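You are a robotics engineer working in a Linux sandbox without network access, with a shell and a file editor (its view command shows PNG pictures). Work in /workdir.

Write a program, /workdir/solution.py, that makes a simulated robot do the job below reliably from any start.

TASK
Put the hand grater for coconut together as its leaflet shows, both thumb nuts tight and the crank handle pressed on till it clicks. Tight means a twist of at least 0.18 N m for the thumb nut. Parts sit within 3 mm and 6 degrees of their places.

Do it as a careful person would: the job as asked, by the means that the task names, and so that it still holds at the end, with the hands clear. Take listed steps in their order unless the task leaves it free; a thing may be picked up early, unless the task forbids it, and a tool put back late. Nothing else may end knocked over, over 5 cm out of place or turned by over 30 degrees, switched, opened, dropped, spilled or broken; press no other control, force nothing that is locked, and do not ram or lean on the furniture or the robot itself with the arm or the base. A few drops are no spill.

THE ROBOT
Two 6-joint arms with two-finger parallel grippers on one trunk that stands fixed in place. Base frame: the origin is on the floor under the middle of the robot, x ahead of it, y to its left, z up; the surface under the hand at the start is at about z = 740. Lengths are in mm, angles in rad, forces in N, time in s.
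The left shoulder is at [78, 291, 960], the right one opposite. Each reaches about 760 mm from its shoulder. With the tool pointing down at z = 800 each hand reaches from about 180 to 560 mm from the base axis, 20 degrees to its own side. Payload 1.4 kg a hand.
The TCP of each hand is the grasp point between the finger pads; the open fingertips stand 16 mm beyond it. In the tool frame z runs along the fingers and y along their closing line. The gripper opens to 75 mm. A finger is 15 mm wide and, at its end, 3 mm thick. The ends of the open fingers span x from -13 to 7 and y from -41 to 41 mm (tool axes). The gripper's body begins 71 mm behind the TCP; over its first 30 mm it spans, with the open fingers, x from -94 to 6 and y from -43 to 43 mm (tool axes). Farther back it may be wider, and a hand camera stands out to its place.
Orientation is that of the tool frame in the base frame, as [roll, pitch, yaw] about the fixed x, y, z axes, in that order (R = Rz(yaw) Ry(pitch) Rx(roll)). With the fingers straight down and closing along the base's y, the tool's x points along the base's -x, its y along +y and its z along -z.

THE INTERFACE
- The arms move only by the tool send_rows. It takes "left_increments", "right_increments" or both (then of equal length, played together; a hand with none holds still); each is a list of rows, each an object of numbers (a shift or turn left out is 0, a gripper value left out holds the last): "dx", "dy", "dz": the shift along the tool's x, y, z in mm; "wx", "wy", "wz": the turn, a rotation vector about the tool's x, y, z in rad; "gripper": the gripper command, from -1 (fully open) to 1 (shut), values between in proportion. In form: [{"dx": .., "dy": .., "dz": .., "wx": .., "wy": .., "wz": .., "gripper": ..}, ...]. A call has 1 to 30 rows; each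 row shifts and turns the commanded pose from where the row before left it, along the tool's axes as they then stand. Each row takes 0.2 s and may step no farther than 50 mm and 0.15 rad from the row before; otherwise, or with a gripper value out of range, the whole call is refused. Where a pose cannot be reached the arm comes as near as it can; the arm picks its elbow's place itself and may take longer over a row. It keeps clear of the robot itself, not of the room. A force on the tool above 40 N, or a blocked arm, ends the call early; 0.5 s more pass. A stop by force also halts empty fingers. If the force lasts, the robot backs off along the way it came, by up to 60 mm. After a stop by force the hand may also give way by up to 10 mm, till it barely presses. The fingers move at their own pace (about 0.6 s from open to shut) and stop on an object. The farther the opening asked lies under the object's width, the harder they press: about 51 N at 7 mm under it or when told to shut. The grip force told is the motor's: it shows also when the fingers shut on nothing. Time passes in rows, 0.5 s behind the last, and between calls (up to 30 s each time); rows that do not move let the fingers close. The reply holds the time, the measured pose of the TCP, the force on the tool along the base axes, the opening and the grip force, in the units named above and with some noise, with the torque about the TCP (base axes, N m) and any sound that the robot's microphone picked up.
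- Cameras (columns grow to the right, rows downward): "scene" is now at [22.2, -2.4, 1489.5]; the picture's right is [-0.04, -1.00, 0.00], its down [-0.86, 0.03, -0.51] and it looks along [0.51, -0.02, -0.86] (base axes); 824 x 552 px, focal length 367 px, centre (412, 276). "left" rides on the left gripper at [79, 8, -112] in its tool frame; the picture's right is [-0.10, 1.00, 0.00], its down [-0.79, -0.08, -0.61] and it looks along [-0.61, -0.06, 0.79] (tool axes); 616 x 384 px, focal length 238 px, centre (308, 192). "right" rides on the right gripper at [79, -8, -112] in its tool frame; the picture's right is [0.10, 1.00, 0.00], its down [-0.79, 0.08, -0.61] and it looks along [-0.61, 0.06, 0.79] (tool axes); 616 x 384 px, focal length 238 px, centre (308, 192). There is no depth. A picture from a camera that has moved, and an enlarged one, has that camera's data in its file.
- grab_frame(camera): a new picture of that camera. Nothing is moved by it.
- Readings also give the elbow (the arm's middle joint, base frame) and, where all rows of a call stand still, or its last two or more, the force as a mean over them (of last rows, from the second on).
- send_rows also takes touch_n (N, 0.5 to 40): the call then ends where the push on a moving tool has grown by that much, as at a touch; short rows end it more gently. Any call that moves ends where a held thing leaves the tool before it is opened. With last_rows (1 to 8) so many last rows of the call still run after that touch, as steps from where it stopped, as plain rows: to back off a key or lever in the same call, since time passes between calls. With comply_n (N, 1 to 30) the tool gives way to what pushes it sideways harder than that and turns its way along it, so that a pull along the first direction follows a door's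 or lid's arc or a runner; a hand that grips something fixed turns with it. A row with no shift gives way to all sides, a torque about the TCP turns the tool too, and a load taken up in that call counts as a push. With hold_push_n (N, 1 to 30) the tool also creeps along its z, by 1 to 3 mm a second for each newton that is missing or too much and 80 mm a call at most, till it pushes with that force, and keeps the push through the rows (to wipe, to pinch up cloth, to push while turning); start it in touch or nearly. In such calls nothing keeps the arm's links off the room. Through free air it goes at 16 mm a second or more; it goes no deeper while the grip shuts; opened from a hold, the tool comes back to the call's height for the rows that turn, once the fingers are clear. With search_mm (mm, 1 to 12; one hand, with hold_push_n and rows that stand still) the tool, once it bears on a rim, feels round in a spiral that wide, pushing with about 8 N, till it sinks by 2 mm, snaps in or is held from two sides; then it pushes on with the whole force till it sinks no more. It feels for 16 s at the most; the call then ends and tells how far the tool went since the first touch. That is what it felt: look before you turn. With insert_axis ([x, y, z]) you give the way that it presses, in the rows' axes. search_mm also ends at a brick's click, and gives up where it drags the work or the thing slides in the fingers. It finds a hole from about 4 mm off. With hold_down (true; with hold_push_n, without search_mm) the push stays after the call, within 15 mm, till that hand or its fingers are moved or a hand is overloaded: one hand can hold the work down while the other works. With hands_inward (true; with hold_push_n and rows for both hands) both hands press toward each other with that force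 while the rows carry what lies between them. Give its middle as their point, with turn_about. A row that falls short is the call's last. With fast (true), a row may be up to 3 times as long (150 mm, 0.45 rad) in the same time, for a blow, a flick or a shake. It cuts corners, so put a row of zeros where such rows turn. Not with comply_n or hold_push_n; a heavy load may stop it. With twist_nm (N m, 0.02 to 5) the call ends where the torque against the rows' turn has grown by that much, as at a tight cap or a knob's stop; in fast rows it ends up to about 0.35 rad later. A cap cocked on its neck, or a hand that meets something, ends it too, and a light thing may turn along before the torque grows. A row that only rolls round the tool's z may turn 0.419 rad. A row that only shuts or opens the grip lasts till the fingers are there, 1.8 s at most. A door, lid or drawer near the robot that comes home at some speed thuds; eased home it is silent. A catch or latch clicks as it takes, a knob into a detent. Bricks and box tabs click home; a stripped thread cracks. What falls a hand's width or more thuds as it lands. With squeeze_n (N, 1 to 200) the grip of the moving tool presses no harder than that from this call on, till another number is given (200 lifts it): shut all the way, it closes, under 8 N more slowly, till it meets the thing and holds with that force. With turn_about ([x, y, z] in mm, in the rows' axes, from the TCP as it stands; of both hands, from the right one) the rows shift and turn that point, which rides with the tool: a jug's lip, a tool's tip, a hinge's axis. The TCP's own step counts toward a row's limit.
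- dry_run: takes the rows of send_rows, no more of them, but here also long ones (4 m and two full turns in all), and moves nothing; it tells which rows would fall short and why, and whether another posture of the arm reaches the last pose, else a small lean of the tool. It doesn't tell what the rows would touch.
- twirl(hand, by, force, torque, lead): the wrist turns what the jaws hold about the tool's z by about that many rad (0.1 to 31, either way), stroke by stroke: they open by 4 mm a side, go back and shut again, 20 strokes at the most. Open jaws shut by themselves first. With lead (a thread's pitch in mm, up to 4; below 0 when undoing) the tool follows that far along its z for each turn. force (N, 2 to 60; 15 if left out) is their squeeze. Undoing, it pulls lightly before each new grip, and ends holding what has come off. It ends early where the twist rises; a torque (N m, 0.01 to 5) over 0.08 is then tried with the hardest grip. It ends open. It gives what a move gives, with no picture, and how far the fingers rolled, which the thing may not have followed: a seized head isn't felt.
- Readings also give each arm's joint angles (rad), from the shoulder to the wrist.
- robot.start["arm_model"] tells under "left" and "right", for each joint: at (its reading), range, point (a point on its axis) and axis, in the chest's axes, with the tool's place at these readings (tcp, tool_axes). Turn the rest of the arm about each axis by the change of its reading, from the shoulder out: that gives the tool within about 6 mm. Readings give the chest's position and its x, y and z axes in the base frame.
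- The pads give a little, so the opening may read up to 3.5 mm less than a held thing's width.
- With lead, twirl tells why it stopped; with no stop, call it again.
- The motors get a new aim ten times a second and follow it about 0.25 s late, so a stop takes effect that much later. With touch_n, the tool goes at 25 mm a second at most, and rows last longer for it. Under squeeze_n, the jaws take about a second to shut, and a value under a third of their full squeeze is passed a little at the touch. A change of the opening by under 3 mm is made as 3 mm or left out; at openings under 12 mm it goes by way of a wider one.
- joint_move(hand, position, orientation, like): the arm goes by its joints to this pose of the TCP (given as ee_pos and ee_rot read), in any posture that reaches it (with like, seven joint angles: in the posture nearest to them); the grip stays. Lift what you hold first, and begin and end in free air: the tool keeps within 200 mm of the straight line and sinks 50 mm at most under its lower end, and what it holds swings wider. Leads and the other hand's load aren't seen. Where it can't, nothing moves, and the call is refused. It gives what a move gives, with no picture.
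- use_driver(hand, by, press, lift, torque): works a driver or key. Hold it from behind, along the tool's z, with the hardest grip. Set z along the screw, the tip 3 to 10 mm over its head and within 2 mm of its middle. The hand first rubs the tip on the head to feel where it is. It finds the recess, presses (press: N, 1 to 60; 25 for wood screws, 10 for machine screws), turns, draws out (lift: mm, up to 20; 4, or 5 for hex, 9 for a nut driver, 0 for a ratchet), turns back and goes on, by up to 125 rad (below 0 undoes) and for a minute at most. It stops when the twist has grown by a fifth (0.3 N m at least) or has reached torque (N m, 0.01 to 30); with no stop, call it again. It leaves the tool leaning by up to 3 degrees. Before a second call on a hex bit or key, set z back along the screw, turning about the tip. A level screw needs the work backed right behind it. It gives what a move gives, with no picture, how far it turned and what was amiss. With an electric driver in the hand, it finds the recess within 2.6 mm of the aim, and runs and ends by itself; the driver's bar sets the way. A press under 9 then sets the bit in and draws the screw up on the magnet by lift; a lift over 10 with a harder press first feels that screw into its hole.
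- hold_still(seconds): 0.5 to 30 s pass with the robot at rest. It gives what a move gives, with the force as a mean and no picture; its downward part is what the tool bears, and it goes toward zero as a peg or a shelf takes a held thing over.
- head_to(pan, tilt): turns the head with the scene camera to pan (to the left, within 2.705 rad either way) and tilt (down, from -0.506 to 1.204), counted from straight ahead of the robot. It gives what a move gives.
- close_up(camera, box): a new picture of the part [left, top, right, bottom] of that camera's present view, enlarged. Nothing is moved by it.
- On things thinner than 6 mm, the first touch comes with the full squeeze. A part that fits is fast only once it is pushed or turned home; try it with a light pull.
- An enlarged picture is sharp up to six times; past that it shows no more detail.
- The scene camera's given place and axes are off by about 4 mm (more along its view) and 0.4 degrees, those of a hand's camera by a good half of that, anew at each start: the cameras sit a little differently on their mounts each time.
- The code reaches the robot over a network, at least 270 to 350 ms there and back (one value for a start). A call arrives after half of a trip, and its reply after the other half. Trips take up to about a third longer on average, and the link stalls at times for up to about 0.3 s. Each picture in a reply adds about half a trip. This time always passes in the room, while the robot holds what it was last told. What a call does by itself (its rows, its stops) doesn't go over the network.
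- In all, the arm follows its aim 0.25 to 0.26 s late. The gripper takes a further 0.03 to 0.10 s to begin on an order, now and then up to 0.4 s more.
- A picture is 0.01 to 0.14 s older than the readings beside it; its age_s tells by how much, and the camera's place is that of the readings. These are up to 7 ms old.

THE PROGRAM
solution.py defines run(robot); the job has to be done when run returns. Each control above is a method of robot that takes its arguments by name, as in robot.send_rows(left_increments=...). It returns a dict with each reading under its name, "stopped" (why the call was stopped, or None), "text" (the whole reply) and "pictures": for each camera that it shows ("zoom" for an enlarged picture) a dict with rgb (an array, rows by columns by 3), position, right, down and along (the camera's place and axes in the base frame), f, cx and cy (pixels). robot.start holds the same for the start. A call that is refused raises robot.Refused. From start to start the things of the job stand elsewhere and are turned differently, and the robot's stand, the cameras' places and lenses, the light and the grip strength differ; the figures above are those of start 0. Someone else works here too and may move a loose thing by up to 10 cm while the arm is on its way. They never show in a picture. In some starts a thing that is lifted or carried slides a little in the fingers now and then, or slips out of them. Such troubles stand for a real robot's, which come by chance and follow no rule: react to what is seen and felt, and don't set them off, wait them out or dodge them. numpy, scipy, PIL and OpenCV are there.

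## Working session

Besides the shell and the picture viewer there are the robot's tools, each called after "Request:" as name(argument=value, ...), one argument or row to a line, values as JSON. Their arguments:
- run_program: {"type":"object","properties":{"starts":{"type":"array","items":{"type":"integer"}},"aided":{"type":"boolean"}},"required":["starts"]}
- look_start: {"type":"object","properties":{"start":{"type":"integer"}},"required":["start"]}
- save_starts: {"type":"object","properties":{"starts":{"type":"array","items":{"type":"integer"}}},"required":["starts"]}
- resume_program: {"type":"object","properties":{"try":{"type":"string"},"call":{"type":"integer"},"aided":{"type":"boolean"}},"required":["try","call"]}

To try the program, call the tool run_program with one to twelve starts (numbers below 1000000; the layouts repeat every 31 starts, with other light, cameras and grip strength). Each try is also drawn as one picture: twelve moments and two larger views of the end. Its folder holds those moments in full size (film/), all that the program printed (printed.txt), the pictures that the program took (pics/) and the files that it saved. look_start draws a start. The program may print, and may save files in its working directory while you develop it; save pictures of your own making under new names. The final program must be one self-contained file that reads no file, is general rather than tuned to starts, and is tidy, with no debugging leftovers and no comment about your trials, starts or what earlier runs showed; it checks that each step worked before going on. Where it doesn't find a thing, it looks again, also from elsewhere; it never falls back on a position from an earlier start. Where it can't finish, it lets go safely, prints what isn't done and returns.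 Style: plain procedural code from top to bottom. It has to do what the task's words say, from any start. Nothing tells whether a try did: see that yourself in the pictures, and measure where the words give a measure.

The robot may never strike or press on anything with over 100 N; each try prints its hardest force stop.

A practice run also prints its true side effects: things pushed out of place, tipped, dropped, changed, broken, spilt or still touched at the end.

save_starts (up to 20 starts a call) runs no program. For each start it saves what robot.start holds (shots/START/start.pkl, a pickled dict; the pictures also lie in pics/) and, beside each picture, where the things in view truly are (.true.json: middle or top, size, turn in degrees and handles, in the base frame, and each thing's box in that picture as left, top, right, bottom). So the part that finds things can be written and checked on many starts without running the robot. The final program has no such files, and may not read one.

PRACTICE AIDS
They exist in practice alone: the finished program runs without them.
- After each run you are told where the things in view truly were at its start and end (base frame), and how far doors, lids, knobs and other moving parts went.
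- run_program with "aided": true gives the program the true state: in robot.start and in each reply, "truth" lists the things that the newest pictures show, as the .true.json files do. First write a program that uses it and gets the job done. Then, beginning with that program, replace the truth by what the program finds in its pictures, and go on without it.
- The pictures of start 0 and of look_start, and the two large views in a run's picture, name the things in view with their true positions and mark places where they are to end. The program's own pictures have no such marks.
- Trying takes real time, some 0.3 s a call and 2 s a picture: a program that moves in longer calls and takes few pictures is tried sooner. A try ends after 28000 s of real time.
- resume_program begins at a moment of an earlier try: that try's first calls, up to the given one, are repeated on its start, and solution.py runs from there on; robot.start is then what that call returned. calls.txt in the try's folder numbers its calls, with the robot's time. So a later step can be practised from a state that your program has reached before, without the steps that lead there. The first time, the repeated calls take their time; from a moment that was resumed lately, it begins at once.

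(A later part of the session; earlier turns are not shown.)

Request:
run_program(
  starts=[117,120,124,125,126,130,131,132,133,136,139,141],
)

```text
start 117: the program ran to its end; ended at 1317 s after 640 calls; force stops 0; side effects: none; picture: runs/052_start117/film.png
truly, at the start (base frame, mm): grater frame middle [607.0, -78.0, 812.0], turned -95.0 degrees; catch pan middle [412.0, 116.0, 758.0], turned -97.0 degrees; bearing block middle [391.0, -66.0, 762.0], turned 89.0 degrees; bearing block middle [386.0, -170.0, 762.0], turned -14.0 degrees; pinned roller middle [466.0, -59.0, 763.0], turned 175.0 degrees; feed hopper middle [615.0, 118.0, 765.0], turned -93.0 degrees; wooden pusher middle [556.0, -245.0, 781.0], turned -33.0 degrees; crank handle middle [412.0, -299.0, 753.0], turned -27.0 degrees; thumb nut middle [337.0, -129.0, 754.0], turned 73.0 degrees; thumb nut middle [433.0, -390.0, 754.0], turned 93.0 degrees; coconut milk brick middle [393.0, -470.0, 758.0], turned 2.0 degrees; pandan paste box middle [488.0, -465.0, 757.0], turned -87.0 degrees
truly, at the end (base frame, mm): grater frame middle [458.0, -101.0, 812.0], turned -102.0 degrees; catch pan middle [459.0, -101.0, 776.0], turned -101.0 degrees; bearing block middle [446.0, -161.0, 844.0], turned 78.0 degrees; pinned roller middle [456.0, -114.0, 840.0], turned 168.0 degrees; feed hopper middle [459.0, -101.0, 893.0], turned -102.0 degrees; wooden pusher middle [458.0, -102.0, 915.0], turned -102.0 degrees; crank handle middle [435.0, -219.0, 813.0], turned -11.0 degrees; thumb nut middle [417.0, -31.0, 885.0], turned 167.0 degrees; thumb nut middle [500.0, -171.0, 885.0], turned 113.0 degrees; coconut milk brick middle [393.0, -470.0, 758.0], turned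 2.0 degrees; flour box middle [413.0, -560.0, 760.0], turned 0.0 degrees; pandan paste box middle [488.0, -465.0, 757.0], turned -87.0 degrees; brown carton left bottom flap middle [393.0, -715.0, 749.0], turned to 0.0 degrees (shut 90.0, open 0.0); brown carton front bottom flap middle [389.0, -750.0, 742.0], turned to 0.0 degrees (shut 90.0, open 0.0)
truly, parts that move: brown carton left bottom flap turns from 90 (shut) to 0 (open) degrees: 0 at the start, 0 to 0 on the way, 0 at the end; brown carton front bottom flap turns from 90 (shut) to 0 (open) degrees: 0 at the start, 0 to 0 on the way, 0 at the end; brown carton left wall turns from 90 (shut) to 0 (open) degrees: 2 at the start, 2 to 2 on the way, 2 at the end; brown carton left top flap turns from 90 (shut) to 0 (open) degrees: 0 at the start, 0 to 0 on the way, 0 at the end
pan: the right camera does not find the pan
The grater is put together.

start 120: the program ran to its end; ended at 637 s after 257 calls; force stops 0; side effects: none; picture: runs/052_start120/film.png
truly, at the start (base frame, mm): grater frame middle [545.0, 176.0, 812.0], turned -4.0 degrees; catch pan middle [314.0, 382.0, 758.0], turned 3.0 degrees; bearing block middle [306.0, 284.0, 762.0], turned -95.0 degrees; bearing block middle [300.0, 74.0, 762.0], turned -164.0 degrees; pinned roller middle [394.0, 170.0, 763.0], turned -180.0 degrees; feed hopper middle [494.0, 365.0, 765.0], turned -92.0 degrees; wooden pusher middle [464.0, -31.0, 781.0], turned 82.0 degrees; crank handle middle [360.0, -50.0, 753.0], turned -30.0 degrees; thumb nut middle [296.0, 178.0, 754.0], turned 109.0 degrees; thumb nut middle [528.0, -2.0, 754.0], turned 172.0 degrees; coconut milk brick middle [343.0, -220.0, 758.0], turned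 2.0 degrees; pandan paste box middle [438.0, -215.0, 757.0], turned -87.0 degrees; flour box middle [363.0, -310.0, 760.0], turned 0.0 degrees; shipping label middle [553.0, -210.0, 815.0], turned -90.0 degrees; label feeder middle [579.0, -210.0, 777.0], turned -90.0 degrees
truly, at the end (base frame, mm): grater frame middle [545.0, 176.0, 812.0], turned -4.0 degrees; catch pan middle [545.0, 177.0, 776.0], turned -5.0 degrees; bearing block middle [306.0, 284.0, 762.0], turned -95.0 degrees; pinned roller middle [436.0, 59.0, 763.0], turned -91.0 degrees; feed hopper middle [494.0, 365.0, 765.0], turned -92.0 degrees; wooden pusher middle [464.0, -31.0, 781.0], turned 82.0 degrees; crank handle middle [360.0, -50.0, 753.0], turned -30.0 degrees; thumb nut middle [296.0, 178.0, 754.0], turned 109.0 degrees; brown carton left bottom flap middle [343.0, -465.0, 749.0], turned to 0.0 degrees (shut 90.0, open 0.0); brown carton front bottom flap middle [339.0, -500.0, 742.0], turned to 0.0 degrees (shut 90.0, open 0.0); flour box middle [363.0, -310.0, 760.0], turned 0.0 degrees; brown carton back bottom flap middle [339.0, -670.0, 752.0], turned to 0.0 degrees (shut 90.0, open 0.0); brown carton left wall middle [433.0, -465.0, 749.0], turned to 2.0 degrees (shut 90.0, open 0.0); coconut milk brick middle [343.0, -220.0, 758.0], turned 2.0 degrees; brown carton back wall middle [433.0, -670.0, 752.0], turned to 178.0 degrees (shut 90.0, open 0.0); brown carton left top flap middle [523.0, -465.0, 749.0], turned to 0.0 degrees (shut 90.0, open 0.0)
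truly, parts that move: brown carton left bottom flap turns from 90 (shut) to 0 (open) degrees: 0 at the start, 0 to 0 on the way, 0 at the end; brown carton front bottom flap turns from 90 (shut) to 0 (open) degrees: 0 at the start, 0 to 0 on the way, 0 at the end; brown carton left wall turns from 90 (shut) to 0 (open) degrees: 2 at the start, 2 to 2 on the way, 2 at the end; brown carton back bottom flap turns from 90 (shut) to 0 (open) degrees: 0 at the start, 0 to 0 on the way, 0 at the end; brown carton left top flap turns from 90 (shut) to 0 (open) degrees: 0 at the start, 0 to 0 on the way, 0 at the end; brown carton back wall turns from 90 (shut) to 0 (open) degrees: 178 at the start, 178 to 178 on the way, 178 at the end
block 2: no grip takes the block 2 to its place
block 2: no grip takes the block 2 to its place
block 2: no grip takes the block 2 to its place
block 2: no grip takes the block 2 to its place
block 2: no grip takes the block 2 to its place
block 2: no grip takes the block 2 to its place
block 2: no grip takes the block 2 to its place
block 2: no grip takes the block 2 to its place
the block 2 could not be fitted
Not done: block 2, frame, roller, hopper, nut 1, nut 2, crank, pusher

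start 124: the program ran to its end; ended at 1594 s after 735 calls; force stops 0; side effects: none; picture: runs/052_start124/film.png
truly, at the start (base frame, mm): grater frame middle [530.0, -22.0, 812.0], turned 92.0 degrees; catch pan middle [368.0, 225.0, 758.0], turned -90.0 degrees; bearing block middle [275.0, 215.0, 762.0], turned -5.0 degrees; bearing block middle [325.0, 140.0, 762.0], turned 84.0 degrees; pinned roller middle [394.0, 20.0, 763.0], turned -180.0 degrees; feed hopper middle [523.0, 172.0, 765.0], turned -88.0 degrees; wooden pusher middle [318.0, -29.0, 781.0], turned 83.0 degrees; crank handle middle [378.0, -194.0, 753.0], turned 6.0 degrees; thumb nut middle [497.0, -184.0, 754.0], turned -178.0 degrees; thumb nut middle [604.0, -231.0, 754.0], turned -161.0 degrees; coconut milk brick middle [343.0, -370.0, 758.0], turned 2.0 degrees; pandan paste box middle [438.0, -365.0, 757.0], turned -87.0 degrees; shipping label middle [553.0, -360.0, 815.0], turned -90.0 degrees; flour box middle [363.0, -460.0, 760.0], turned 0.0 degrees; label feeder middle [579.0, -360.0, 777.0], turned -90.0 degrees
truly, at the end (base frame, mm): grater frame middle [441.0, -14.0, 812.0], turned 97.0 degrees; catch pan middle [442.0, -15.0, 776.0], turned 97.0 degrees; bearing block middle [448.0, -74.0, 844.0], turned -83.0 degrees; bearing block middle [434.0, 46.0, 844.0], turned 97.0 degrees; pinned roller middle [442.0, -27.0, 840.0], turned -173.0 degrees; feed hopper middle [441.0, -14.0, 893.0], turned -82.0 degrees; wooden pusher middle [440.0, -16.0, 915.0], turned -83.0 degrees; crank handle middle [456.0, -134.0, 813.0], turned 7.0 degrees; thumb nut middle [380.0, 39.0, 885.0], turned 171.0 degrees; thumb nut middle [503.0, -68.0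, 885.0], turned -141.0 degrees; flour box middle [363.0, -460.0, 760.0], turned 0.0 degrees; coconut milk brick middle [343.0, -370.0, 758.0], turned 2.0 degrees; brown carton left bottom flap middle [343.0, -615.0, 749.0], turned to 0.0 degrees (shut 90.0, open 0.0); brown carton front bottom flap middle [339.0, -650.0, 742.0], turned to 0.0 degrees (shut 90.0, open 0.0); pandan paste box middle [438.0, -365.0, 757.0], turned -87.0 degrees; brown carton left wall middle [433.0, -615.0, 749.0], turned to 2.0 degrees (shut 90.0, open 0.0)
truly, parts that move: brown carton left bottom flap turns from 90 (shut) to 0 (open) degrees: 0 at the start, 0 to 0 on the way, 0 at the end; brown carton front bottom flap turns from 90 (shut) to 0 (open) degrees: 0 at the start, 0 to 0 on the way, 0 at the end; brown carton left wall turns from 90 (shut) to 0 (open) degrees: 2 at the start, 2 to 2 on the way, 2 at the end
block 1: the block 1 does not go in
roller: the right arm stopped: stopped in row 4 (right hand): the held thing left the tool; the commanded pose is now the measured one
The grater is put together.

start 125: the program ran to its end; ended at 1274 s after 578 calls; force stops 0; side effects: none; picture: runs/052_start125/film.png
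truly, at the start (base frame, mm): grater frame middle [503.0, 26.0, 812.0], turned -85.0 degrees; catch pan middle [311.0, 216.0, 758.0], turned -175.0 degrees; bearing block middle [276.0, 115.0, 762.0], turned -96.0 degrees; bearing block middle [257.0, -60.0, 762.0], turned 148.0 degrees; pinned roller middle [352.0, 36.0, 763.0], turned -177.0 degrees; feed hopper middle [521.0, 226.0, 765.0], turned 176.0 degrees; wooden pusher middle [522.0, -227.0, 781.0], turned 175.0 degrees; crank handle middle [274.0, -188.0, 753.0], turned 9.0 degrees; thumb nut middle [494.0, -138.0, 754.0], turned 133.0 degrees; thumb nut middle [389.0, -241.0, 754.0], turned -125.0 degrees; flour box middle [313.0, -460.0, 760.0], turned 0.0 degrees; coconut milk brick middle [293.0, -370.0, 758.0], turned 2.0 degrees; brown carton left bottom flap middle [293.0, -615.0, 749.0], turned to 0.0 degrees (shut 90.0, open 0.0); pandan paste box middle [388.0, -365.0, 757.0], turned -87.0 degrees; brown carton front bottom flap middle [289.0, -650.0, 742.0], turned to 0.0 degrees (shut 90.0, open 0.0); brown carton left wall middle [383.0, -615.0, 749.0], turned to 2.0 degrees (shut 90.0, open 0.0)
truly, at the end (base frame, mm): grater frame middle [411.0, 2.0, 812.0], turned -92.0 degrees; catch pan middle [412.0, 2.0, 776.0], turned 88.0 degrees; bearing block middle [410.0, -59.0, 844.0], turned 89.0 degrees; bearing block middle [412.0, 62.0, 844.0], turned -91.0 degrees; pinned roller middle [410.0, -11.0, 840.0], turned 179.0 degrees; feed hopper middle [410.0, 2.0, 893.0], turned 88.0 degrees; wooden pusher middle [409.0, 1.0, 915.0], turned -92.0 degrees; thumb nut middle [464.0, -60.0, 885.0], turned 127.0 degrees; thumb nut middle [357.0, 63.0, 885.0], turned 36.0 degrees; flour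 box middle [313.0, -460.0, 760.0], turned 0.0 degrees; coconut milk brick middle [293.0, -370.0, 758.0], turned 2.0 degrees; brown carton left bottom flap middle [293.0, -615.0, 749.0], turned to 0.0 degrees (shut 90.0, open 0.0); brown carton front bottom flap middle [289.0, -650.0, 742.0], turned to 0.0 degrees (shut 90.0, open 0.0); pandan paste box middle [388.0, -365.0, 757.0], turned -87.0 degrees; brown carton left wall middle [383.0, -615.0, 749.0], turned to 2.0 degrees (shut 90.0, open 0.0); brown carton middle [383.0, -650.0, 742.0], turned -90.0 degrees
truly, parts that move: brown carton left bottom flap turns from 90 (shut) to 0 (open) degrees: 0 at the start, 0 to 0 on the way, 0 at the end; brown carton front bottom flap turns from 90 (shut) to 0 (open) degrees: 0 at the start, 0 to 0 on the way, 0 at the end; brown carton left wall turns from 90 (shut) to 0 (open) degrees: 2 at the start, 2 to 2 on the way, 2 at the end; brown carton left top flap turns from 90 (shut) to 0 (open) degrees: 0 at the start, 0 to 0 on the way, 0 at the end
block 2: the right camera does not find the block 2
The grater is put together.

start 126: the program ran to its end; ended at 1443 s after 684 calls; force stops 0; side effects: none; picture: runs/052_start126/film.png
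truly, at the start (base frame, mm): grater frame middle [545.0, 36.0, 812.0], turned 175.0 degrees; catch pan middle [365.0, 284.0, 758.0], turned -172.0 degrees; bearing block middle [422.0, 175.0, 762.0], turned 88.0 degrees; bearing block middle [312.0, 58.0, 762.0], turned 11.0 degrees; pinned roller middle [388.0, 56.0, 763.0], turned 180.0 degrees; feed hopper middle [563.0, 222.0, 765.0], turned -98.0 degrees; wooden pusher middle [465.0, -124.0, 781.0], turned 35.0 degrees; crank handle middle [340.0, -106.0, 753.0], turned 11.0 degrees; thumb nut middle [314.0, -34.0, 754.0], turned -9.0 degrees; thumb nut middle [442.0, -204.0, 754.0], turned -147.0 degrees; coconut milk brick middle [343.0, -320.0, 758.0], turned 2.0 degrees; pandan paste box middle [438.0, -315.0, 757.0], turned -87.0 degrees; shipping label middle [553.0, -310.0, 815.0], turned -90.0 degrees; flour box middle [363.0, -410.0, 760.0], turned 0.0 degrees
truly, at the end (base frame, mm): grater frame middle [422.0, 30.0, 812.0], turned 168.0 degrees; catch pan middle [422.0, 30.0, 776.0], turned 168.0 degrees; bearing block middle [363.0, 42.0, 844.0], turned -11.0 degrees; pinned roller middle [435.0, 28.0, 840.0], turned -101.0 degrees; feed hopper middle [422.0, 29.0, 893.0], turned -11.0 degrees; wooden pusher middle [423.0, 30.0, 915.0], turned -11.0 degrees; crank handle middle [539.0, 3.0, 813.0], turned -102.0 degrees; thumb nut middle [352.0, -12.0, 885.0], turned 10.0 degrees; thumb nut middle [492.0, 72.0, 885.0], turned 171.0 degrees; flour box middle [363.0, -410.0, 760.0], turned 0.0 degrees; brown carton left bottom flap middle [343.0, -565.0, 749.0], turned to 0.0 degrees (shut 90.0, open 0.0); brown carton front bottom flap middle [339.0, -600.0, 742.0], turned to 0.0 degrees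 (shut 90.0, open 0.0); coconut milk brick middle [343.0, -320.0, 758.0], turned 2.0 degrees; brown carton left wall middle [433.0, -565.0, 749.0], turned to 2.0 degrees (shut 90.0, open 0.0); pandan paste box middle [438.0, -315.0, 757.0], turned -87.0 degrees; brown carton back bottom flap middle [339.0, -770.0, 752.0], turned to 0.0 degrees (shut 90.0, open 0.0)
truly, parts that move: brown carton left bottom flap turns from 90 (shut) to 0 (open) degrees: 0 at the start, 0 to 0 on the way, 0 at the end; brown carton front bottom flap turns from 90 (shut) to 0 (open) degrees: 0 at the start, 0 to 0 on the way, 0 at the end; brown carton left wall turns from 90 (shut) to 0 (open) degrees: 2 at the start, 2 to 2 on the way, 2 at the end; brown carton left top flap turns from 90 (shut) to 0 (open) degrees: 0 at the start, 0 to 0 on the way, 0 at the end; brown carton back bottom flap turns from 90 (shut) to 0 (open) degrees: 0 at the start, 0 to 0 on the way, 0 at the end
frame: the right camera does not find the block 1
The grater is put together.

start 130: the program ran to its end; ended at 1404 s after 657 calls; force stops 0; side effects: none; picture: runs/052_start130/film.png
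truly, at the start (base frame, mm): grater frame middle [547.0, 63.0, 812.0], turned -87.0 degrees; catch pan middle [363.0, 291.0, 758.0], turned 175.0 degrees; bearing block middle [330.0, 179.0, 762.0], turned -108.0 degrees; bearing block middle [323.0, 30.0, 762.0], turned -72.0 degrees; pinned roller middle [405.0, 39.0, 763.0], turned 176.0 degrees; feed hopper middle [543.0, 265.0, 765.0], turned -90.0 degrees; wooden pusher middle [490.0, -121.0, 781.0], turned -119.0 degrees; crank handle middle [314.0, -127.0, 753.0], turned -1.0 degrees; thumb nut middle [406.0, -122.0, 754.0], turned -63.0 degrees; thumb nut middle [480.0, -222.0, 754.0], turned 14.0 degrees; coconut milk brick middle [343.0, -320.0, 758.0], turned 2.0 degrees; pandan paste box middle [438.0, -315.0, 757.0], turned -87.0 degrees; shipping label middle [553.0, -310.0, 815.0], turned -90.0 degrees; flour box middle [363.0, -410.0, 760.0], turned 0.0 degrees
truly, at the end (base frame, mm): grater frame middle [392.0, 39.0, 812.0], turned -93.0 degrees; catch pan middle [393.0, 38.0, 776.0], turned 86.0 degrees; bearing block middle [389.0, -22.0, 844.0], turned -93.0 degrees; bearing block middle [396.0, 99.0, 844.0], turned -93.0 degrees; pinned roller middle [391.0, 26.0, 840.0], turned 177.0 degrees; feed hopper middle [392.0, 39.0, 893.0], turned -93.0 degrees; wooden pusher middle [391.0, 41.0, 915.0], turned -93.0 degrees; thumb nut middle [444.0, -24.0, 885.0], turned -68.0 degrees; thumb nut middle [341.0, 102.0, 885.0], turned -65.0 degrees; flour box middle [363.0, -410.0, 760.0], turned 0.0 degrees; brown carton left bottom flap middle [343.0, -565.0, 749.0], turned to 0.0 degrees (shut 90.0, open 0.0); brown carton front bottom flap middle [339.0, -600.0, 742.0], turned to 0.0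 degrees (shut 90.0, open 0.0); coconut milk brick middle [343.0, -320.0, 758.0], turned 2.0 degrees; brown carton left wall middle [433.0, -565.0, 749.0], turned to 2.0 degrees (shut 90.0, open 0.0); pandan paste box middle [438.0, -315.0, 757.0], turned -87.0 degrees; brown carton back bottom flap middle [339.0, -770.0, 752.0], turned to 0.0 degrees (shut 90.0, open 0.0)
truly, parts that move: brown carton left bottom flap turns from 90 (shut) to 0 (open) degrees: 0 at the start, 0 to 0 on the way, 0 at the end; brown carton front bottom flap turns from 90 (shut) to 0 (open) degrees: 0 at the start, 0 to 0 on the way, 0 at the end; brown carton left wall turns from 90 (shut) to 0 (open) degrees: 2 at the start, 2 to 2 on the way, 2 at the end; brown carton left top flap turns from 90 (shut) to 0 (open) degrees: 0 at the start, 0 to 0 on the way, 0 at the end; brown carton back bottom flap turns from 90 (shut) to 0 (open) degrees: 0 at the start, 0 to 0 on the way, 0 at the end
The grater is put together.

start 131: the program ran to its end; ended at 1583 s after 730 calls; force stops 0; side effects: none; picture: runs/052_start131/film.png
truly, at the start (base frame, mm): grater frame middle [627.0, 98.0, 812.0], turned -39.0 degrees; catch pan middle [264.0, 152.0, 758.0], turned -40.0 degrees; bearing block middle [355.0, 106.0, 762.0], turned -23.0 degrees; bearing block middle [319.0, 30.0, 762.0], turned -33.0 degrees; pinned roller middle [480.0, 22.0, 763.0], turned -141.0 degrees; feed hopper middle [456.0, 229.0, 765.0], turned -45.0 degrees; wooden pusher middle [672.0, -107.0, 781.0], turned -146.0 degrees; crank handle middle [594.0, -167.0, 753.0], turned 42.0 degrees; thumb nut middle [408.0, -4.0, 754.0], turned 132.0 degrees; thumb nut middle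 [482.0, -121.0, 754.0], turned 41.0 degrees
truly, at the end (base frame, mm): grater frame middle [407.0, 90.0, 812.0], turned -43.0 degrees; catch pan middle [407.0, 90.0, 776.0], turned -43.0 degrees; bearing block middle [363.0, 132.0, 844.0], turned -43.0 degrees; bearing block middle [452.0, 49.0, 844.0], turned -43.0 degrees; pinned roller middle [417.0, 81.0, 840.0], turned -133.0 degrees; feed hopper middle [406.0, 90.0, 893.0], turned 137.0 degrees; wooden pusher middle [405.0, 90.0, 915.0], turned -44.0 degrees; thumb nut middle [489.0, 90.0, 885.0], turned 157.0 degrees; thumb nut middle [326.0, 90.0, 885.0], turned -2.0 degrees; door lever middle [467.0, 766.0, 1021.0], turned to -0.0 degrees (shut 0.0, open 40.0)
truly, parts that move: door lever turns from 0 (shut) to 40 (open) degrees: -0 at the start, -0 to -0 on the way, -0 at the end; brown carton left bottom flap turns from 90 (shut) to 0 (open) degrees: 0 at the start, 0 to 0 on the way, 0 at the end
pan: the left camera does not find the block 1
pusher: the right camera does not find the pusher
The grater is put together.

start 132: the program ran to its end; ended at 1317 s after 596 calls; force stops 0; side effects: none; picture: runs/052_start132/film.png
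truly, at the start (base frame, mm): grater frame middle [573.0, 10.0, 812.0], turned -90.0 degrees; catch pan middle [409.0, 219.0, 758.0], turned 80.0 degrees; bearing block middle [341.0, 117.0, 762.0], turned 17.0 degrees; bearing block middle [370.0, 52.0, 762.0], turned 56.0 degrees; pinned roller middle [444.0, 20.0, 763.0], turned -180.0 degrees; feed hopper middle [593.0, 218.0, 765.0], turned 89.0 degrees; wooden pusher middle [505.0, -148.0, 781.0], turned -80.0 degrees; crank handle middle [385.0, -171.0, 753.0], turned 0.0 degrees; thumb nut middle [353.0, -98.0, 754.0], turned 0.0 degrees; thumb nut middle [472.0, -268.0, 754.0], turned 99.0 degrees; coconut milk brick middle [393.0, -370.0, 758.0], turned 2.0 degrees; pandan paste box middle [488.0, -365.0, 757.0], turned -87.0 degrees; flour box middle [413.0, -460.0, 760.0], turned 0.0 degrees; shipping label middle [603.0, -360.0, 815.0], turned -90.0 degrees
truly, at the end (base frame, mm): grater frame middle [443.0, -3.0, 812.0], turned -97.0 degrees; catch pan middle [443.0, -3.0, 776.0], turned 83.0 degrees; bearing block middle [436.0, -64.0, 844.0], turned -97.0 degrees; pinned roller middle [442.0, -16.0, 840.0], turned 173.0 degrees; feed hopper middle [444.0, -3.0, 893.0], turned 83.0 degrees; wooden pusher middle [443.0, -4.0, 915.0], turned -97.0 degrees; crank handle middle [429.0, -123.0, 813.0], turned -7.0 degrees; thumb nut middle [490.0, -70.0, 885.0], turned 20.0 degrees; thumb nut middle [397.0, 63.0, 885.0], turned 105.0 degrees; flour box middle [413.0, -460.0, 760.0], turned 0.0 degrees; coconut milk brick middle [393.0, -370.0, 758.0], turned 2.0 degrees; brown carton left bottom flap middle [393.0, -615.0, 749.0], turned to 0.0 degrees (shut 90.0, open 0.0); brown carton front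 bottom flap middle [389.0, -650.0, 742.0], turned to 0.0 degrees (shut 90.0, open 0.0); pandan paste box middle [488.0, -365.0, 757.0], turned -87.0 degrees; brown carton left wall middle [483.0, -615.0, 749.0], turned to 2.0 degrees (shut 90.0, open 0.0); brown carton middle [483.0, -650.0, 742.0], turned -90.0 degrees
truly, parts that move: brown carton left bottom flap turns from 90 (shut) to 0 (open) degrees: 0 at the start, 0 to 0 on the way, 0 at the end; brown carton front bottom flap turns from 90 (shut) to 0 (open) degrees: 0 at the start, 0 to 0 on the way, 0 at the end; brown carton left wall turns from 90 (shut) to 0 (open) degrees: 2 at the start, 2 to 2 on the way, 2 at the end
The grater is put together.

start 133: the program ran to its end; ended at 1367 s after 637 calls; force stops 0; side effects: none; picture: runs/052_start133/film.png
truly, at the start (base frame, mm): grater frame middle [494.0, -94.0, 812.0], turned -100.0 degrees; catch pan middle [338.0, 222.0, 758.0], turned -89.0 degrees; bearing block middle [247.0, 129.0, 762.0], turned 28.0 degrees; bearing block middle [261.0, -42.0, 762.0], turned -161.0 degrees; pinned roller middle [338.0, 50.0, 763.0], turned 171.0 degrees; feed hopper middle [513.0, 147.0, 765.0], turned 70.0 degrees; wooden pusher middle [325.0, -267.0, 781.0], turned -4.0 degrees; crank handle middle [274.0, -177.0, 753.0], turned -4.0 degrees; thumb nut middle [360.0, -139.0, 754.0], turned -140.0 degrees; thumb nut middle [468.0, -267.0, 754.0], turned 69.0 degrees; coconut milk brick middle [293.0, -370.0, 758.0], turned 2.0 degrees; pandan paste box middle [388.0, -365.0, 757.0], turned -87.0 degrees; shipping label middle [503.0, -360.0, 815.0], turned -90.0 degrees; flour box middle [313.0, -460.0, 760.0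], turned 0.0 degrees; label feeder middle [529.0, -360.0, 777.0], turned -90.0 degrees; brown carton left bottom flap middle [293.0, -615.0, 749.0], turned to 0.0 degrees (shut 90.0, open 0.0)
truly, at the end (base frame, mm): grater frame middle [494.0, -94.0, 812.0], turned -100.0 degrees; catch pan middle [494.0, -93.0, 776.0], turned -101.0 degrees; bearing block middle [483.0, -153.0, 844.0], turned 80.0 degrees; pinned roller middle [491.0, -106.0, 840.0], turned 170.0 degrees; feed hopper middle [494.0, -94.0, 893.0], turned 80.0 degrees; wooden pusher middle [492.0, -95.0, 915.0], turned -100.0 degrees; crank handle middle [474.0, -212.0, 813.0], turned -10.0 degrees; thumb nut middle [450.0, -25.0, 885.0], turned -162.0 degrees; thumb nut middle [537.0, -162.0, 885.0], turned 84.0 degrees; flour box middle [313.0, -460.0, 760.0], turned 0.0 degrees; coconut milk brick middle [293.0, -370.0, 758.0], turned 2.0 degrees; brown carton left bottom flap middle [293.0, -615.0, 749.0], turned to 0.0 degrees (shut 90.0, open 0.0); pandan paste box middle [388.0, -365.0, 757.0], turned -87.0 degrees; brown carton front bottom flap middle [289.0, -650.0, 742.0], turned to 0.0 degrees (shut 90.0, open 0.0); brown carton left wall middle [383.0, -615.0, 749.0], turned to 2.0 degrees (shut 90.0, open 0.0); brown carton middle [383.0, -650.0, 742.0], turned -90.0 degrees
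truly, parts that move: brown carton left bottom flap turns from 90 (shut) to 0 (open) degrees: 0 at the start, 0 to 0 on the way, 0 at the end; brown carton front bottom flap turns from 90 (shut) to 0 (open) degrees: 0 at the start, 0 to 0 on the way, 0 at the end; brown carton left wall turns from 90 (shut) to 0 (open) degrees: 2 at the start, 2 to 2 on the way, 2 at the end; brown carton left top flap turns from 90 (shut) to 0 (open) degrees: 0 at the start, 0 to 0 on the way, 0 at the end
pan: the left arm stopped: stopped in row 7 (left hand): the held thing left the tool; the commanded pose is now the measured one
roller: the right camera does not find the nut 2
hopper: the left camera does not find the hopper
nut 1: the right arm stopped: stopped in row 3 (right hand): the held thing left the tool; the commanded pose is now the measured one
pusher: the right arm stopped: stopped in row 5 (right hand): the held thing left the tool; the commanded pose is now the measured one
The grater is put together.

start 136: the program ran to its end; ended at 1155 s after 543 calls; force stops 0; side effects: none; picture: runs/052_start136/film.png
truly, at the start (base frame, mm): grater frame middle [573.0, 410.0, 812.0], turned -90.0 degrees; catch pan middle [399.0, 627.0, 758.0], turned -90.0 degrees; bearing block middle [356.0, 414.0, 762.0], turned -144.0 degrees; bearing block middle [337.0, 301.0, 762.0], turned -93.0 degrees; pinned roller middle [429.0, 447.0, 763.0], turned 180.0 degrees; feed hopper middle [575.0, 621.0, 765.0], turned -92.0 degrees; wooden pusher middle [504.0, 143.0, 781.0], turned -153.0 degrees; crank handle middle [393.0, 217.0, 753.0], turned -8.0 degrees; thumb nut middle [631.0, 238.0, 754.0], turned -72.0 degrees; thumb nut middle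 [474.0, 259.0, 754.0], turned -92.0 degrees; coconut milk brick middle [393.0, 30.0, 758.0], turned 2.0 degrees; flour box middle [413.0, -60.0, 760.0], turned 0.0 degrees; pandan paste box middle [488.0, 35.0, 757.0], turned -87.0 degrees; brown carton left bottom flap middle [393.0, -215.0, 749.0], turned to 0.0 degrees (shut 90.0, open 0.0); shipping label middle [603.0, 40.0, 815.0], turned -90.0 degrees; brown carton front bottom flap middle [389.0, -250.0, 742.0], turned to 0.0 degrees (shut 90.0, open 0.0)
truly, at the end (base frame, mm): grater frame middle [479.0, 419.0, 812.0], turned -84.0 degrees; catch pan middle [479.0, 418.0, 776.0], turned -83.0 degrees; bearing block middle [473.0, 479.0, 844.0], turned -84.0 degrees; pinned roller middle [481.0, 406.0, 840.0], turned -174.0 degrees; feed hopper middle [478.0, 418.0, 893.0], turned -84.0 degrees; wooden pusher middle [478.0, 419.0, 915.0], turned 96.0 degrees; crank handle middle [493.0, 299.0, 813.0], turned 6.0 degrees; thumb nut middle [418.0, 473.0, 885.0], turned -71.0 degrees; thumb nut middle [540.0, 365.0, 885.0], turned -133.0 degrees; brown carton back bottom flap middle [389.0, -420.0, 752.0], turned to 0.0 degrees (shut 90.0, open 0.0); brown carton right bottom flap middle [393.0, -455.0, 745.0], turned to -0.0 degrees (shut 90.0, open 0.0); brown carton back wall middle [483.0, -420.0, 752.0], turned to 178.0 degrees (shut 90.0, open 0.0); brown carton front bottom flap middle [389.0, -250.0, 742.0], turned to 0.0 degrees (shut 90.0, open 0.0); brown carton left bottom flap middle [393.0, -215.0, 749.0], turned to 0.0 degrees (shut 90.0, open 0.0)
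truly, parts that move: brown carton left bottom flap turns from 90 (shut) to 0 (open) degrees: 0 at the start, 0 to 0 on the way, 0 at the end; brown carton front bottom flap turns from 90 (shut) to 0 (open) degrees: 0 at the start, 0 to 0 on the way, 0 at the end; brown carton back bottom flap turns from 90 (shut) to 0 (open) degrees: 0 at the start, 0 to 0 on the way, 0 at the end; brown carton back wall turns from 90 (shut) to 0 (open) degrees: 178 at the start, 178 to 178 on the way, 178 at the end; brown carton left wall turns from 90 (shut) to 0 (open) degrees: 2 at the start, 2 to 2 on the way, 2 at the end; brown carton left top flap turns from 90 (shut) to 0 (open) degrees: 0 at the start, 0 to 0 on the way, 0 at the end; brown carton back top flap turns from 90 (shut) to 0 (open) degrees: 0 at the start, 0 to 0 on the way, 0 at the end; brown carton right bottom flap turns from 90 (shut) to 0 (open) degrees: -0 at the start, -0 to -0 on the way, -0 at the end
The grater is put together.

start 139: the program ran to its end; ended at 1467 s after 683 calls; force stops 0; side effects: none; picture: runs/052_start139/film.png
truly, at the start (base frame, mm): grater frame middle [556.0, 45.0, 812.0], turned -88.0 degrees; catch pan middle [386.0, 254.0, 758.0], turned -176.0 degrees; bearing block middle [297.0, 183.0, 762.0], turned -90.0 degrees; bearing block middle [300.0, 69.0, 762.0], turned 101.0 degrees; pinned roller middle [405.0, 77.0, 763.0], turned 176.0 degrees; feed hopper middle [548.0, 255.0, 765.0], turned -101.0 degrees; wooden pusher middle [343.0, -236.0, 781.0], turned 33.0 degrees; crank handle middle [326.0, -120.0, 753.0], turned 20.0 degrees; thumb nut middle [474.0, -102.0, 754.0], turned -176.0 degrees; thumb nut middle [289.0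, 119.0, 754.0], turned -1.0 degrees; coconut milk brick middle [343.0, -320.0, 758.0], turned 2.0 degrees; pandan paste box middle [438.0, -315.0, 757.0], turned -87.0 degrees; shipping label middle [553.0, -310.0, 815.0], turned -90.0 degrees; flour box middle [363.0, -410.0, 760.0], turned 0.0 degrees; label feeder middle [579.0, -310.0, 777.0], turned -90.0 degrees
truly, at the end (base frame, mm): grater frame middle [389.0, 62.0, 812.0], turned -82.0 degrees; catch pan middle [390.0, 62.0, 776.0], turned 98.0 degrees; bearing block middle [398.0, 2.0, 844.0], turned 98.0 degrees; bearing block middle [381.0, 122.0, 844.0], turned 98.0 degrees; pinned roller middle [391.0, 49.0, 840.0], turned -172.0 degrees; feed hopper middle [389.0, 63.0, 893.0], turned 98.0 degrees; wooden pusher middle [388.0, 64.0, 915.0], turned 98.0 degrees; crank handle middle [407.0, -57.0, 813.0], turned 8.0 degrees; thumb nut middle [327.0, 114.0, 885.0], turned -167.0 degrees; thumb nut middle [452.0, 10.0, 885.0], turned -173.0 degrees; flour box middle [363.0, -410.0, 760.0], turned 0.0 degrees; brown carton left bottom flap middle [343.0, -565.0, 749.0], turned to 0.0 degrees (shut 90.0, open 0.0); coconut milk brick middle [343.0, -320.0, 758.0], turned 2.0 degrees; brown carton front bottom flap middle [339.0, -600.0, 742.0], turned to 0.0 degrees (shut 90.0, open 0.0); brown carton left wall middle [433.0, -565.0, 749.0], turned to 2.0 degrees (shut 90.0, open 0.0); pandan paste box middle [438.0, -315.0, 757.0], turned -87.0 degrees
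truly, parts that move: brown carton left bottom flap turns from 90 (shut) to 0 (open) degrees: 0 at the start, 0 to 0 on the way, 0 at the end; brown carton front bottom flap turns from 90 (shut) to 0 (open) degrees: 0 at the start, 0 to 0 on the way, 0 at the end; brown carton left wall turns from 90 (shut) to 0 (open) degrees: 2 at the start, 2 to 2 on the way, 2 at the end; brown carton left top flap turns from 90 (shut) to 0 (open) degrees: 0 at the start, 0 to 0 on the way, 0 at the end
block 2: the left camera does not find the block 2
block 2: the left arm stopped: stopped in row 1 (left hand): the held thing left the tool; the commanded pose is now the measured one
frame: the left camera does not find the frame
frame: the frame cannot be found
frame: the left camera does not find the pan and frame
The grater is put together.

start 141: the program ran to its end; ended at 1209 s after 535 calls; force stops 0; side effects: none; picture: runs/052_start141/film.png
truly, at the start (base frame, mm): grater frame middle [458.0, -70.0, 812.0], turned -100.0 degrees; catch pan middle [238.0, 165.0, 758.0], turned -7.0 degrees; bearing block middle [334.0, 145.0, 762.0], turned 96.0 degrees; bearing block middle [208.0, -73.0, 762.0], turned 18.0 degrees; pinned roller middle [305.0, -27.0, 763.0], turned -179.0 degrees; feed hopper middle [455.0, 142.0, 765.0], turned -101.0 degrees; wooden pusher middle [450.0, -247.0, 781.0], turned -110.0 degrees; crank handle middle [230.0, -220.0, 753.0], turned 1.0 degrees; thumb nut middle [366.0, -250.0, 754.0], turned -110.0 degrees; thumb nut middle [294.0, -295.0, 754.0], turned 82.0 degrees; shipping label middle [453.0, -410.0, 815.0], turned -90.0 degrees; pandan paste box middle [338.0, -415.0, 757.0], turned -87.0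 degrees; coconut milk brick middle [243.0, -420.0, 758.0], turned 2.0 degrees; label feeder middle [479.0, -410.0, 777.0], turned -90.0 degrees; flour box middle [263.0, -510.0, 760.0], turned 0.0 degrees
truly, at the end (base frame, mm): grater frame middle [458.0, -70.0, 812.0], turned -100.0 degrees; catch pan middle [457.0, -70.0, 776.0], turned -100.0 degrees; bearing block middle [468.0, -11.0, 844.0], turned 80.0 degrees; pinned roller middle [456.0, -83.0, 840.0], turned 170.0 degrees; feed hopper middle [457.0, -70.0, 893.0], turned -101.0 degrees; wooden pusher middle [458.0, -70.0, 915.0], turned 80.0 degrees; crank handle middle [437.0, -189.0, 813.0], turned -9.0 degrees; thumb nut middle [414.0, -2.0, 885.0], turned -137.0 degrees; thumb nut middle [501.0, -139.0, 885.0], turned -51.0 degrees; flour box middle [263.0, -510.0, 760.0], turned 0.0 degrees; coconut milk brick middle [243.0, -420.0, 758.0], turned 2.0 degrees; pandan paste box middle [338.0, -415.0, 757.0], turned -87.0 degrees; shipping label middle [453.0, -410.0, 815.0], turned -90.0 degrees; brown carton left bottom flap middle [243.0, -665.0, 749.0], turned to 0.0 degrees (shut 90.0, open 0.0); brown carton left wall middle [333.0, -665.0, 749.0], turned to 2.0 degrees (shut 90.0, open 0.0); brown carton front bottom flap middle [239.0, -700.0, 742.0], turned to 0.0 degrees (shut 90.0, open 0.0)
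truly, parts that move: brown carton left bottom flap turns from 90 (shut) to 0 (open) degrees: 0 at the start, 0 to 0 on the way, 0 at the end; brown carton left wall turns from 90 (shut) to 0 (open) degrees: 2 at the start, 2 to 2 on the way, 2 at the end; brown carton left top flap turns from 90 (shut) to 0 (open) degrees: 0 at the start, 0 to 0 on the way, 0 at the end; brown carton front bottom flap turns from 90 (shut) to 0 (open) degrees: 0 at the start, 0 to 0 on the way, 0 at the end
The grater is put together.
```

```bash
cd /workdir; cat dev/d.sh; dev/d.sh 52.120 0 80 'MOVE|PLAN|TOW|DONE|TROUBLE|seated' | cut -c1-220; wc -l tmp/vx_a.txt; grep -E '^FAIL' tmp/vx_a.txt | cut -c1-700
```

```text
#!/bin/bash
# usage: d.sh RUN [from-call] [max lines] [keep-pattern] : compact debug log (default: only say() lines and failed looks)
r=${1%%.*}; s=${1#*.}; [ "$s" = "$1" ] && s="*"; f=$(ls -d runs/$(printf %03d $r)_start$s | head -1)/dbg.txt
sed -E "s/ (left|right) joints allow.*//; s/send_rows \{'(left|right)_increments': ([0-9]+)/rows \1 \2/; s/ +/ /g; s/\[ /[/g; s/ \]/]/g" $f | awk -F'[][|]' -v n=${2:-0} '($2=="" || $2+0>=n || $0 !~ /^\[/)' | grep -E "${4:-.}" | { if [ -z "$4" ]; then grep -vE "\] (rows .*g [0-9.-]+ ?$|hold_still \{[^}]*\} ?$|look .*ok=True)"; else cat; fi; } | cut -c1-220 | head -${3:-50}
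[73|96] DONE parts
[73|96] MOVE roller left 2.71 [0. 0. 0. 0. 3.14 0.] [420. 60. 0.]
[95|140] MOVE pan left 5.28 [1.97 63.7 28.65 3.13 0. -0.27] [380. 180. 3.14]
[118|181] PLAN pan left 1.34 [1.88 -63.7 28.32 -3.09 0. 0.55] [0. 53. 22.5 0. 0. 3.14]
[208|368] DONE pan
[208|368] DONE frame
[208|368] PLAN block 1 left 0.48 [0. 15.97 33.35 -2.13 -2.13 -0.19] [-60. 0. 82. 0. 0. 3.14]
[240|433] seated block 1 [-0.52 0.9 -0.05] [0.52 -0.03 0.23]
[240|433] DONE block 1
[240|433] TROUBLE block 2 no grip takes the block 2 to its place 
[244|463] TROUBLE block 2 no grip takes the block 2 to its place 
[246|488] TROUBLE block 2 no grip takes the block 2 to its place 
[248|513] TROUBLE block 2 no grip takes the block 2 to its place 
[250|539] TROUBLE block 2 no grip takes the block 2 to its place 
[252|565] TROUBLE block 2 no grip takes the block 2 to its place 
[254|588] TROUBLE block 2 no grip takes the block 2 to its place 
[256|612] TROUBLE block 2 no grip takes the block 2 to its place 
30 tmp/vx_a.txt
FAIL 13 1 pa fr bl bl tow (ro) !ro0 <the right arm stopped: slip> tow (ro) tow fr ro ho nu !nu0 <the right arm stopped: slip> nu cr !pu1 <the right arm stopped: slip> <no grip takes the pusher to its place> <no grip takes the pusher to its place> <no grip takes the pusher to its place> <no grip takes the pusher to its place> <no grip takes the pusher to its place> <no grip takes the pusher to its place> <no grip takes the pusher to its place> GIVEUP  305s
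FAIL 15 1 pa fr (bl) bl (bl) !bl0 <the left arm stopped: slip> (bl) ?bl <the right camera does not find the block 2> bl tow (ro) tow (nu) tow fr !ro0 <the right arm stopped: slip> <no grip takes the roller to its place> <no grip takes the roller to its place> <no grip takes the roller to its place> <no grip takes the roller to its place> <no grip takes the roller to its place> <no grip takes the roller to its place> <no grip takes the roller to its place> GIVEUP  457s
FAIL 51.22 1 ?pa <the left camera does not find the pan> pa tow (ro) tow fr bl bl fr ro ho nu nu (pu) !pu1 <the right arm stopped: slip> <there is no other place for the pusher> <there is no other place for the pusher> <there is no other place for the pusher> <there is no other place for the pusher> <there is no other place for the pusher> <there is no other place for the pusher> <there is no other place for the pusher> GIVEUP  17s
FAIL 51.25 1 pa fr bl !bl1 <the right arm stopped: slip> <no grip takes the block 2 to its place> <no grip takes the block 2 to its place> <no grip takes the block 2 to its place> <no grip takes the block 2 to its place> <no grip takes the block 2 to its place> <no grip takes the block 2 to its place> <no grip takes the block 2 to its place> GIVEUP  803s
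```

View /workdir/runs/052_start120/film.png

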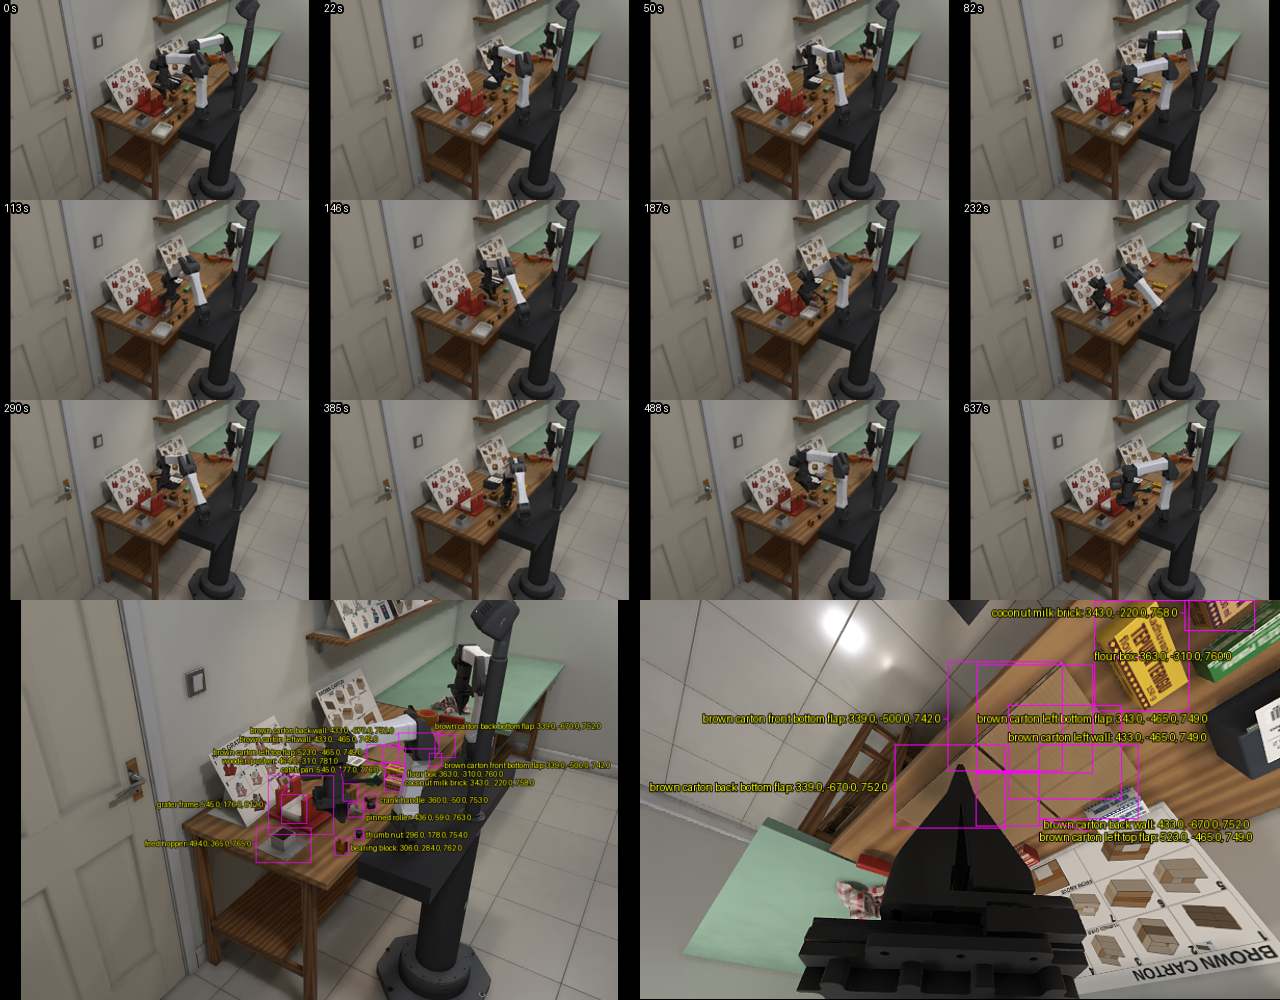

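```bash
cd /workdir; cat tmp/st.py; ls runs/052_start120 runs/052_start120/ov | tr '\n' ' ' | cut -c1-900; echo; cat dev/full.py | head -40; cat tmp/p1.py | tail -30
```

```text
exec(open('/workdir/dev/dims.py').read())
def say(*a): print(*a)
def state(rs,n):
    """checkpoint before call n, with the parts as in view n"""
    r_,_,s_=rs.partition("."); run=glob.glob(f"/workdir/runs/{int(r_):03d}_start{s_}")[0]
    ck=max(int(f.split('/ck')[1][:-4]) for f in glob.glob(run+'/ck*.pkl') if int(f.split('/ck')[1][:-4])<=n)
    restore(Bag(start={}),f'{run}/ck{ck}.pkl'); v=load_view(f'{run}/ov/{n:04d}.pkl')
    L=[e for e in pickle.load(open(run+'/log.pkl','rb')) if e['n']<=n and 'left_ee_pos' in e['reply']]
    now.reply=L[-1]['reply']; now.read={h:read_pose(now.reply,h) for h in HANDS}
    now.parts={}
    for name,(on,W) in sorted(v.parts.items(),key=lambda kv:kv[0]!='frame'):
        note(name,on,inv(where(on))@W,spread(.5,.005))
    return v
runs/052_start120: calls.txt ck208.pkl ck240.pkl ck73.pkl dbg.txt film film.png log.pkl ov pics printed.txt solution.py  runs/052_start120/ov: 0005.jpg 0005.pkl 0034.jpg 0034.pkl 0047.jpg 0047.pkl 0052.jpg 0052.pkl 0061.jpg 0061.pkl 0064.jpg 0064.pkl 0066.jpg 0066.pkl 0068.jpg 0068.pkl 0071.jpg 0071.pkl 0076.jpg 0076.pkl 0078.jpg 0078.pkl 0080.jpg 0080.pkl 0085.jpg 0085.pkl 0087.jpg 0087.pkl 0089.jpg 0089.pkl 0091.jpg 0091.pkl 0095.jpg 0095.pkl 0099.jpg 0099.pkl 0101.jpg 0101.pkl 0103.jpg 0103.pkl 0108.jpg 0108.pkl 0110.jpg 0110.pkl 0112.jpg 0112.pkl 0114.jpg 0114.pkl 0118.jpg 0118.pkl 0122.jpg 0122.pkl 0124.jpg 0124.pkl 0126.jpg 0126.pkl 0131.jpg 0131.pkl 0134.jpg 0134.pkl 0136.jpg 0136.pkl 0138.jpg 0138.pkl 0140.jpg 0140.pkl 0142.jpg 0142.pkl 0144.jpg 0144.pkl 0146.jpg 0146.pkl 0148.jpg 0148.pkl 0152.jpg 0152.pkl 0157.jpg 0157.pkl 0159.jpg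 0159.pkl 0161.jpg 0161.pkl 0163.jpg 0163.pkl 0

run0=run; persist0=persist; recover0=recover
def persist(step,name):
    persist0(step,name); checkpoint(name); tell_truth()
def run(robot):
    DEV.aided=False
    guarded(run0,robot)
def seat(name,goals,*a): virtual(name,goals)
def lay_pan(): virtual('pan',pan_goals)
def centre_pan():
    p=nudge_plan(relative('pan')[:3,3]); LOG.append('n'+(f'{p.hand[0]}{p.cost:.1f}' if p else 'FAIL')); note('pan','frame',pan_home(),spread(.1,.001)); now.pan_is_home=True
exec(open('/workdir/tmp/m1.py').read().split("exec(open('/workdir/dev/dims.py').read())")[1].split('def ortho')[0])
exec(open('/workdir/dev/dims.py').read().split('import glob')[1].split('def covers')[0])
def load(k):
    if '.' in k: map_table(views_of(k))
    else: setup(int(k))
def whole():
    try:
        for n,step in STEPS[1:]:
            if 'nut' in n:
                if virtual(n,nut_goals):
                    p=stroke_plan(n) or make_way(n,lambda:stroke_plan(n)) or stroke_plan(n); LOG.append(f'[{p.hand[0]}{np.arccos(-p.grip.T[2,2])/DEG:.0f}/{p.first-p.last}]' if p else '[FAIL]')
            elif n=='crank':
                if pusher_in_way(crank_side()): move_aside('pusher', crank_zone(crank_side()))
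                virtual(n,crank_goals)
            else: step(n)
            if n=='roller':
                LOG.append(f'<{farthest_stud(0):.0f}>')
                if 'map' in sys.argv: IMS.append(draw_map('tmp/a.png'))
    except Trouble as e: LOG.append('FAIL '+str(e))
if __name__=='__main__':
  for k in sys.argv[1].split(','):
    t0=time.time(); LOG.clear(); load(k)
    if 'map' in sys.argv: IMS.append(draw_map('tmp/a.png'))
    whole()
    print(k,*LOG,'%.0fs'%(time.time()-t0),flush=True)
  if IMS: cv2.imwrite('tmp/a.png',np.vstack([np.hstack(IMS[i:i+2]) for i in range(0,len(IMS),2)]))
```

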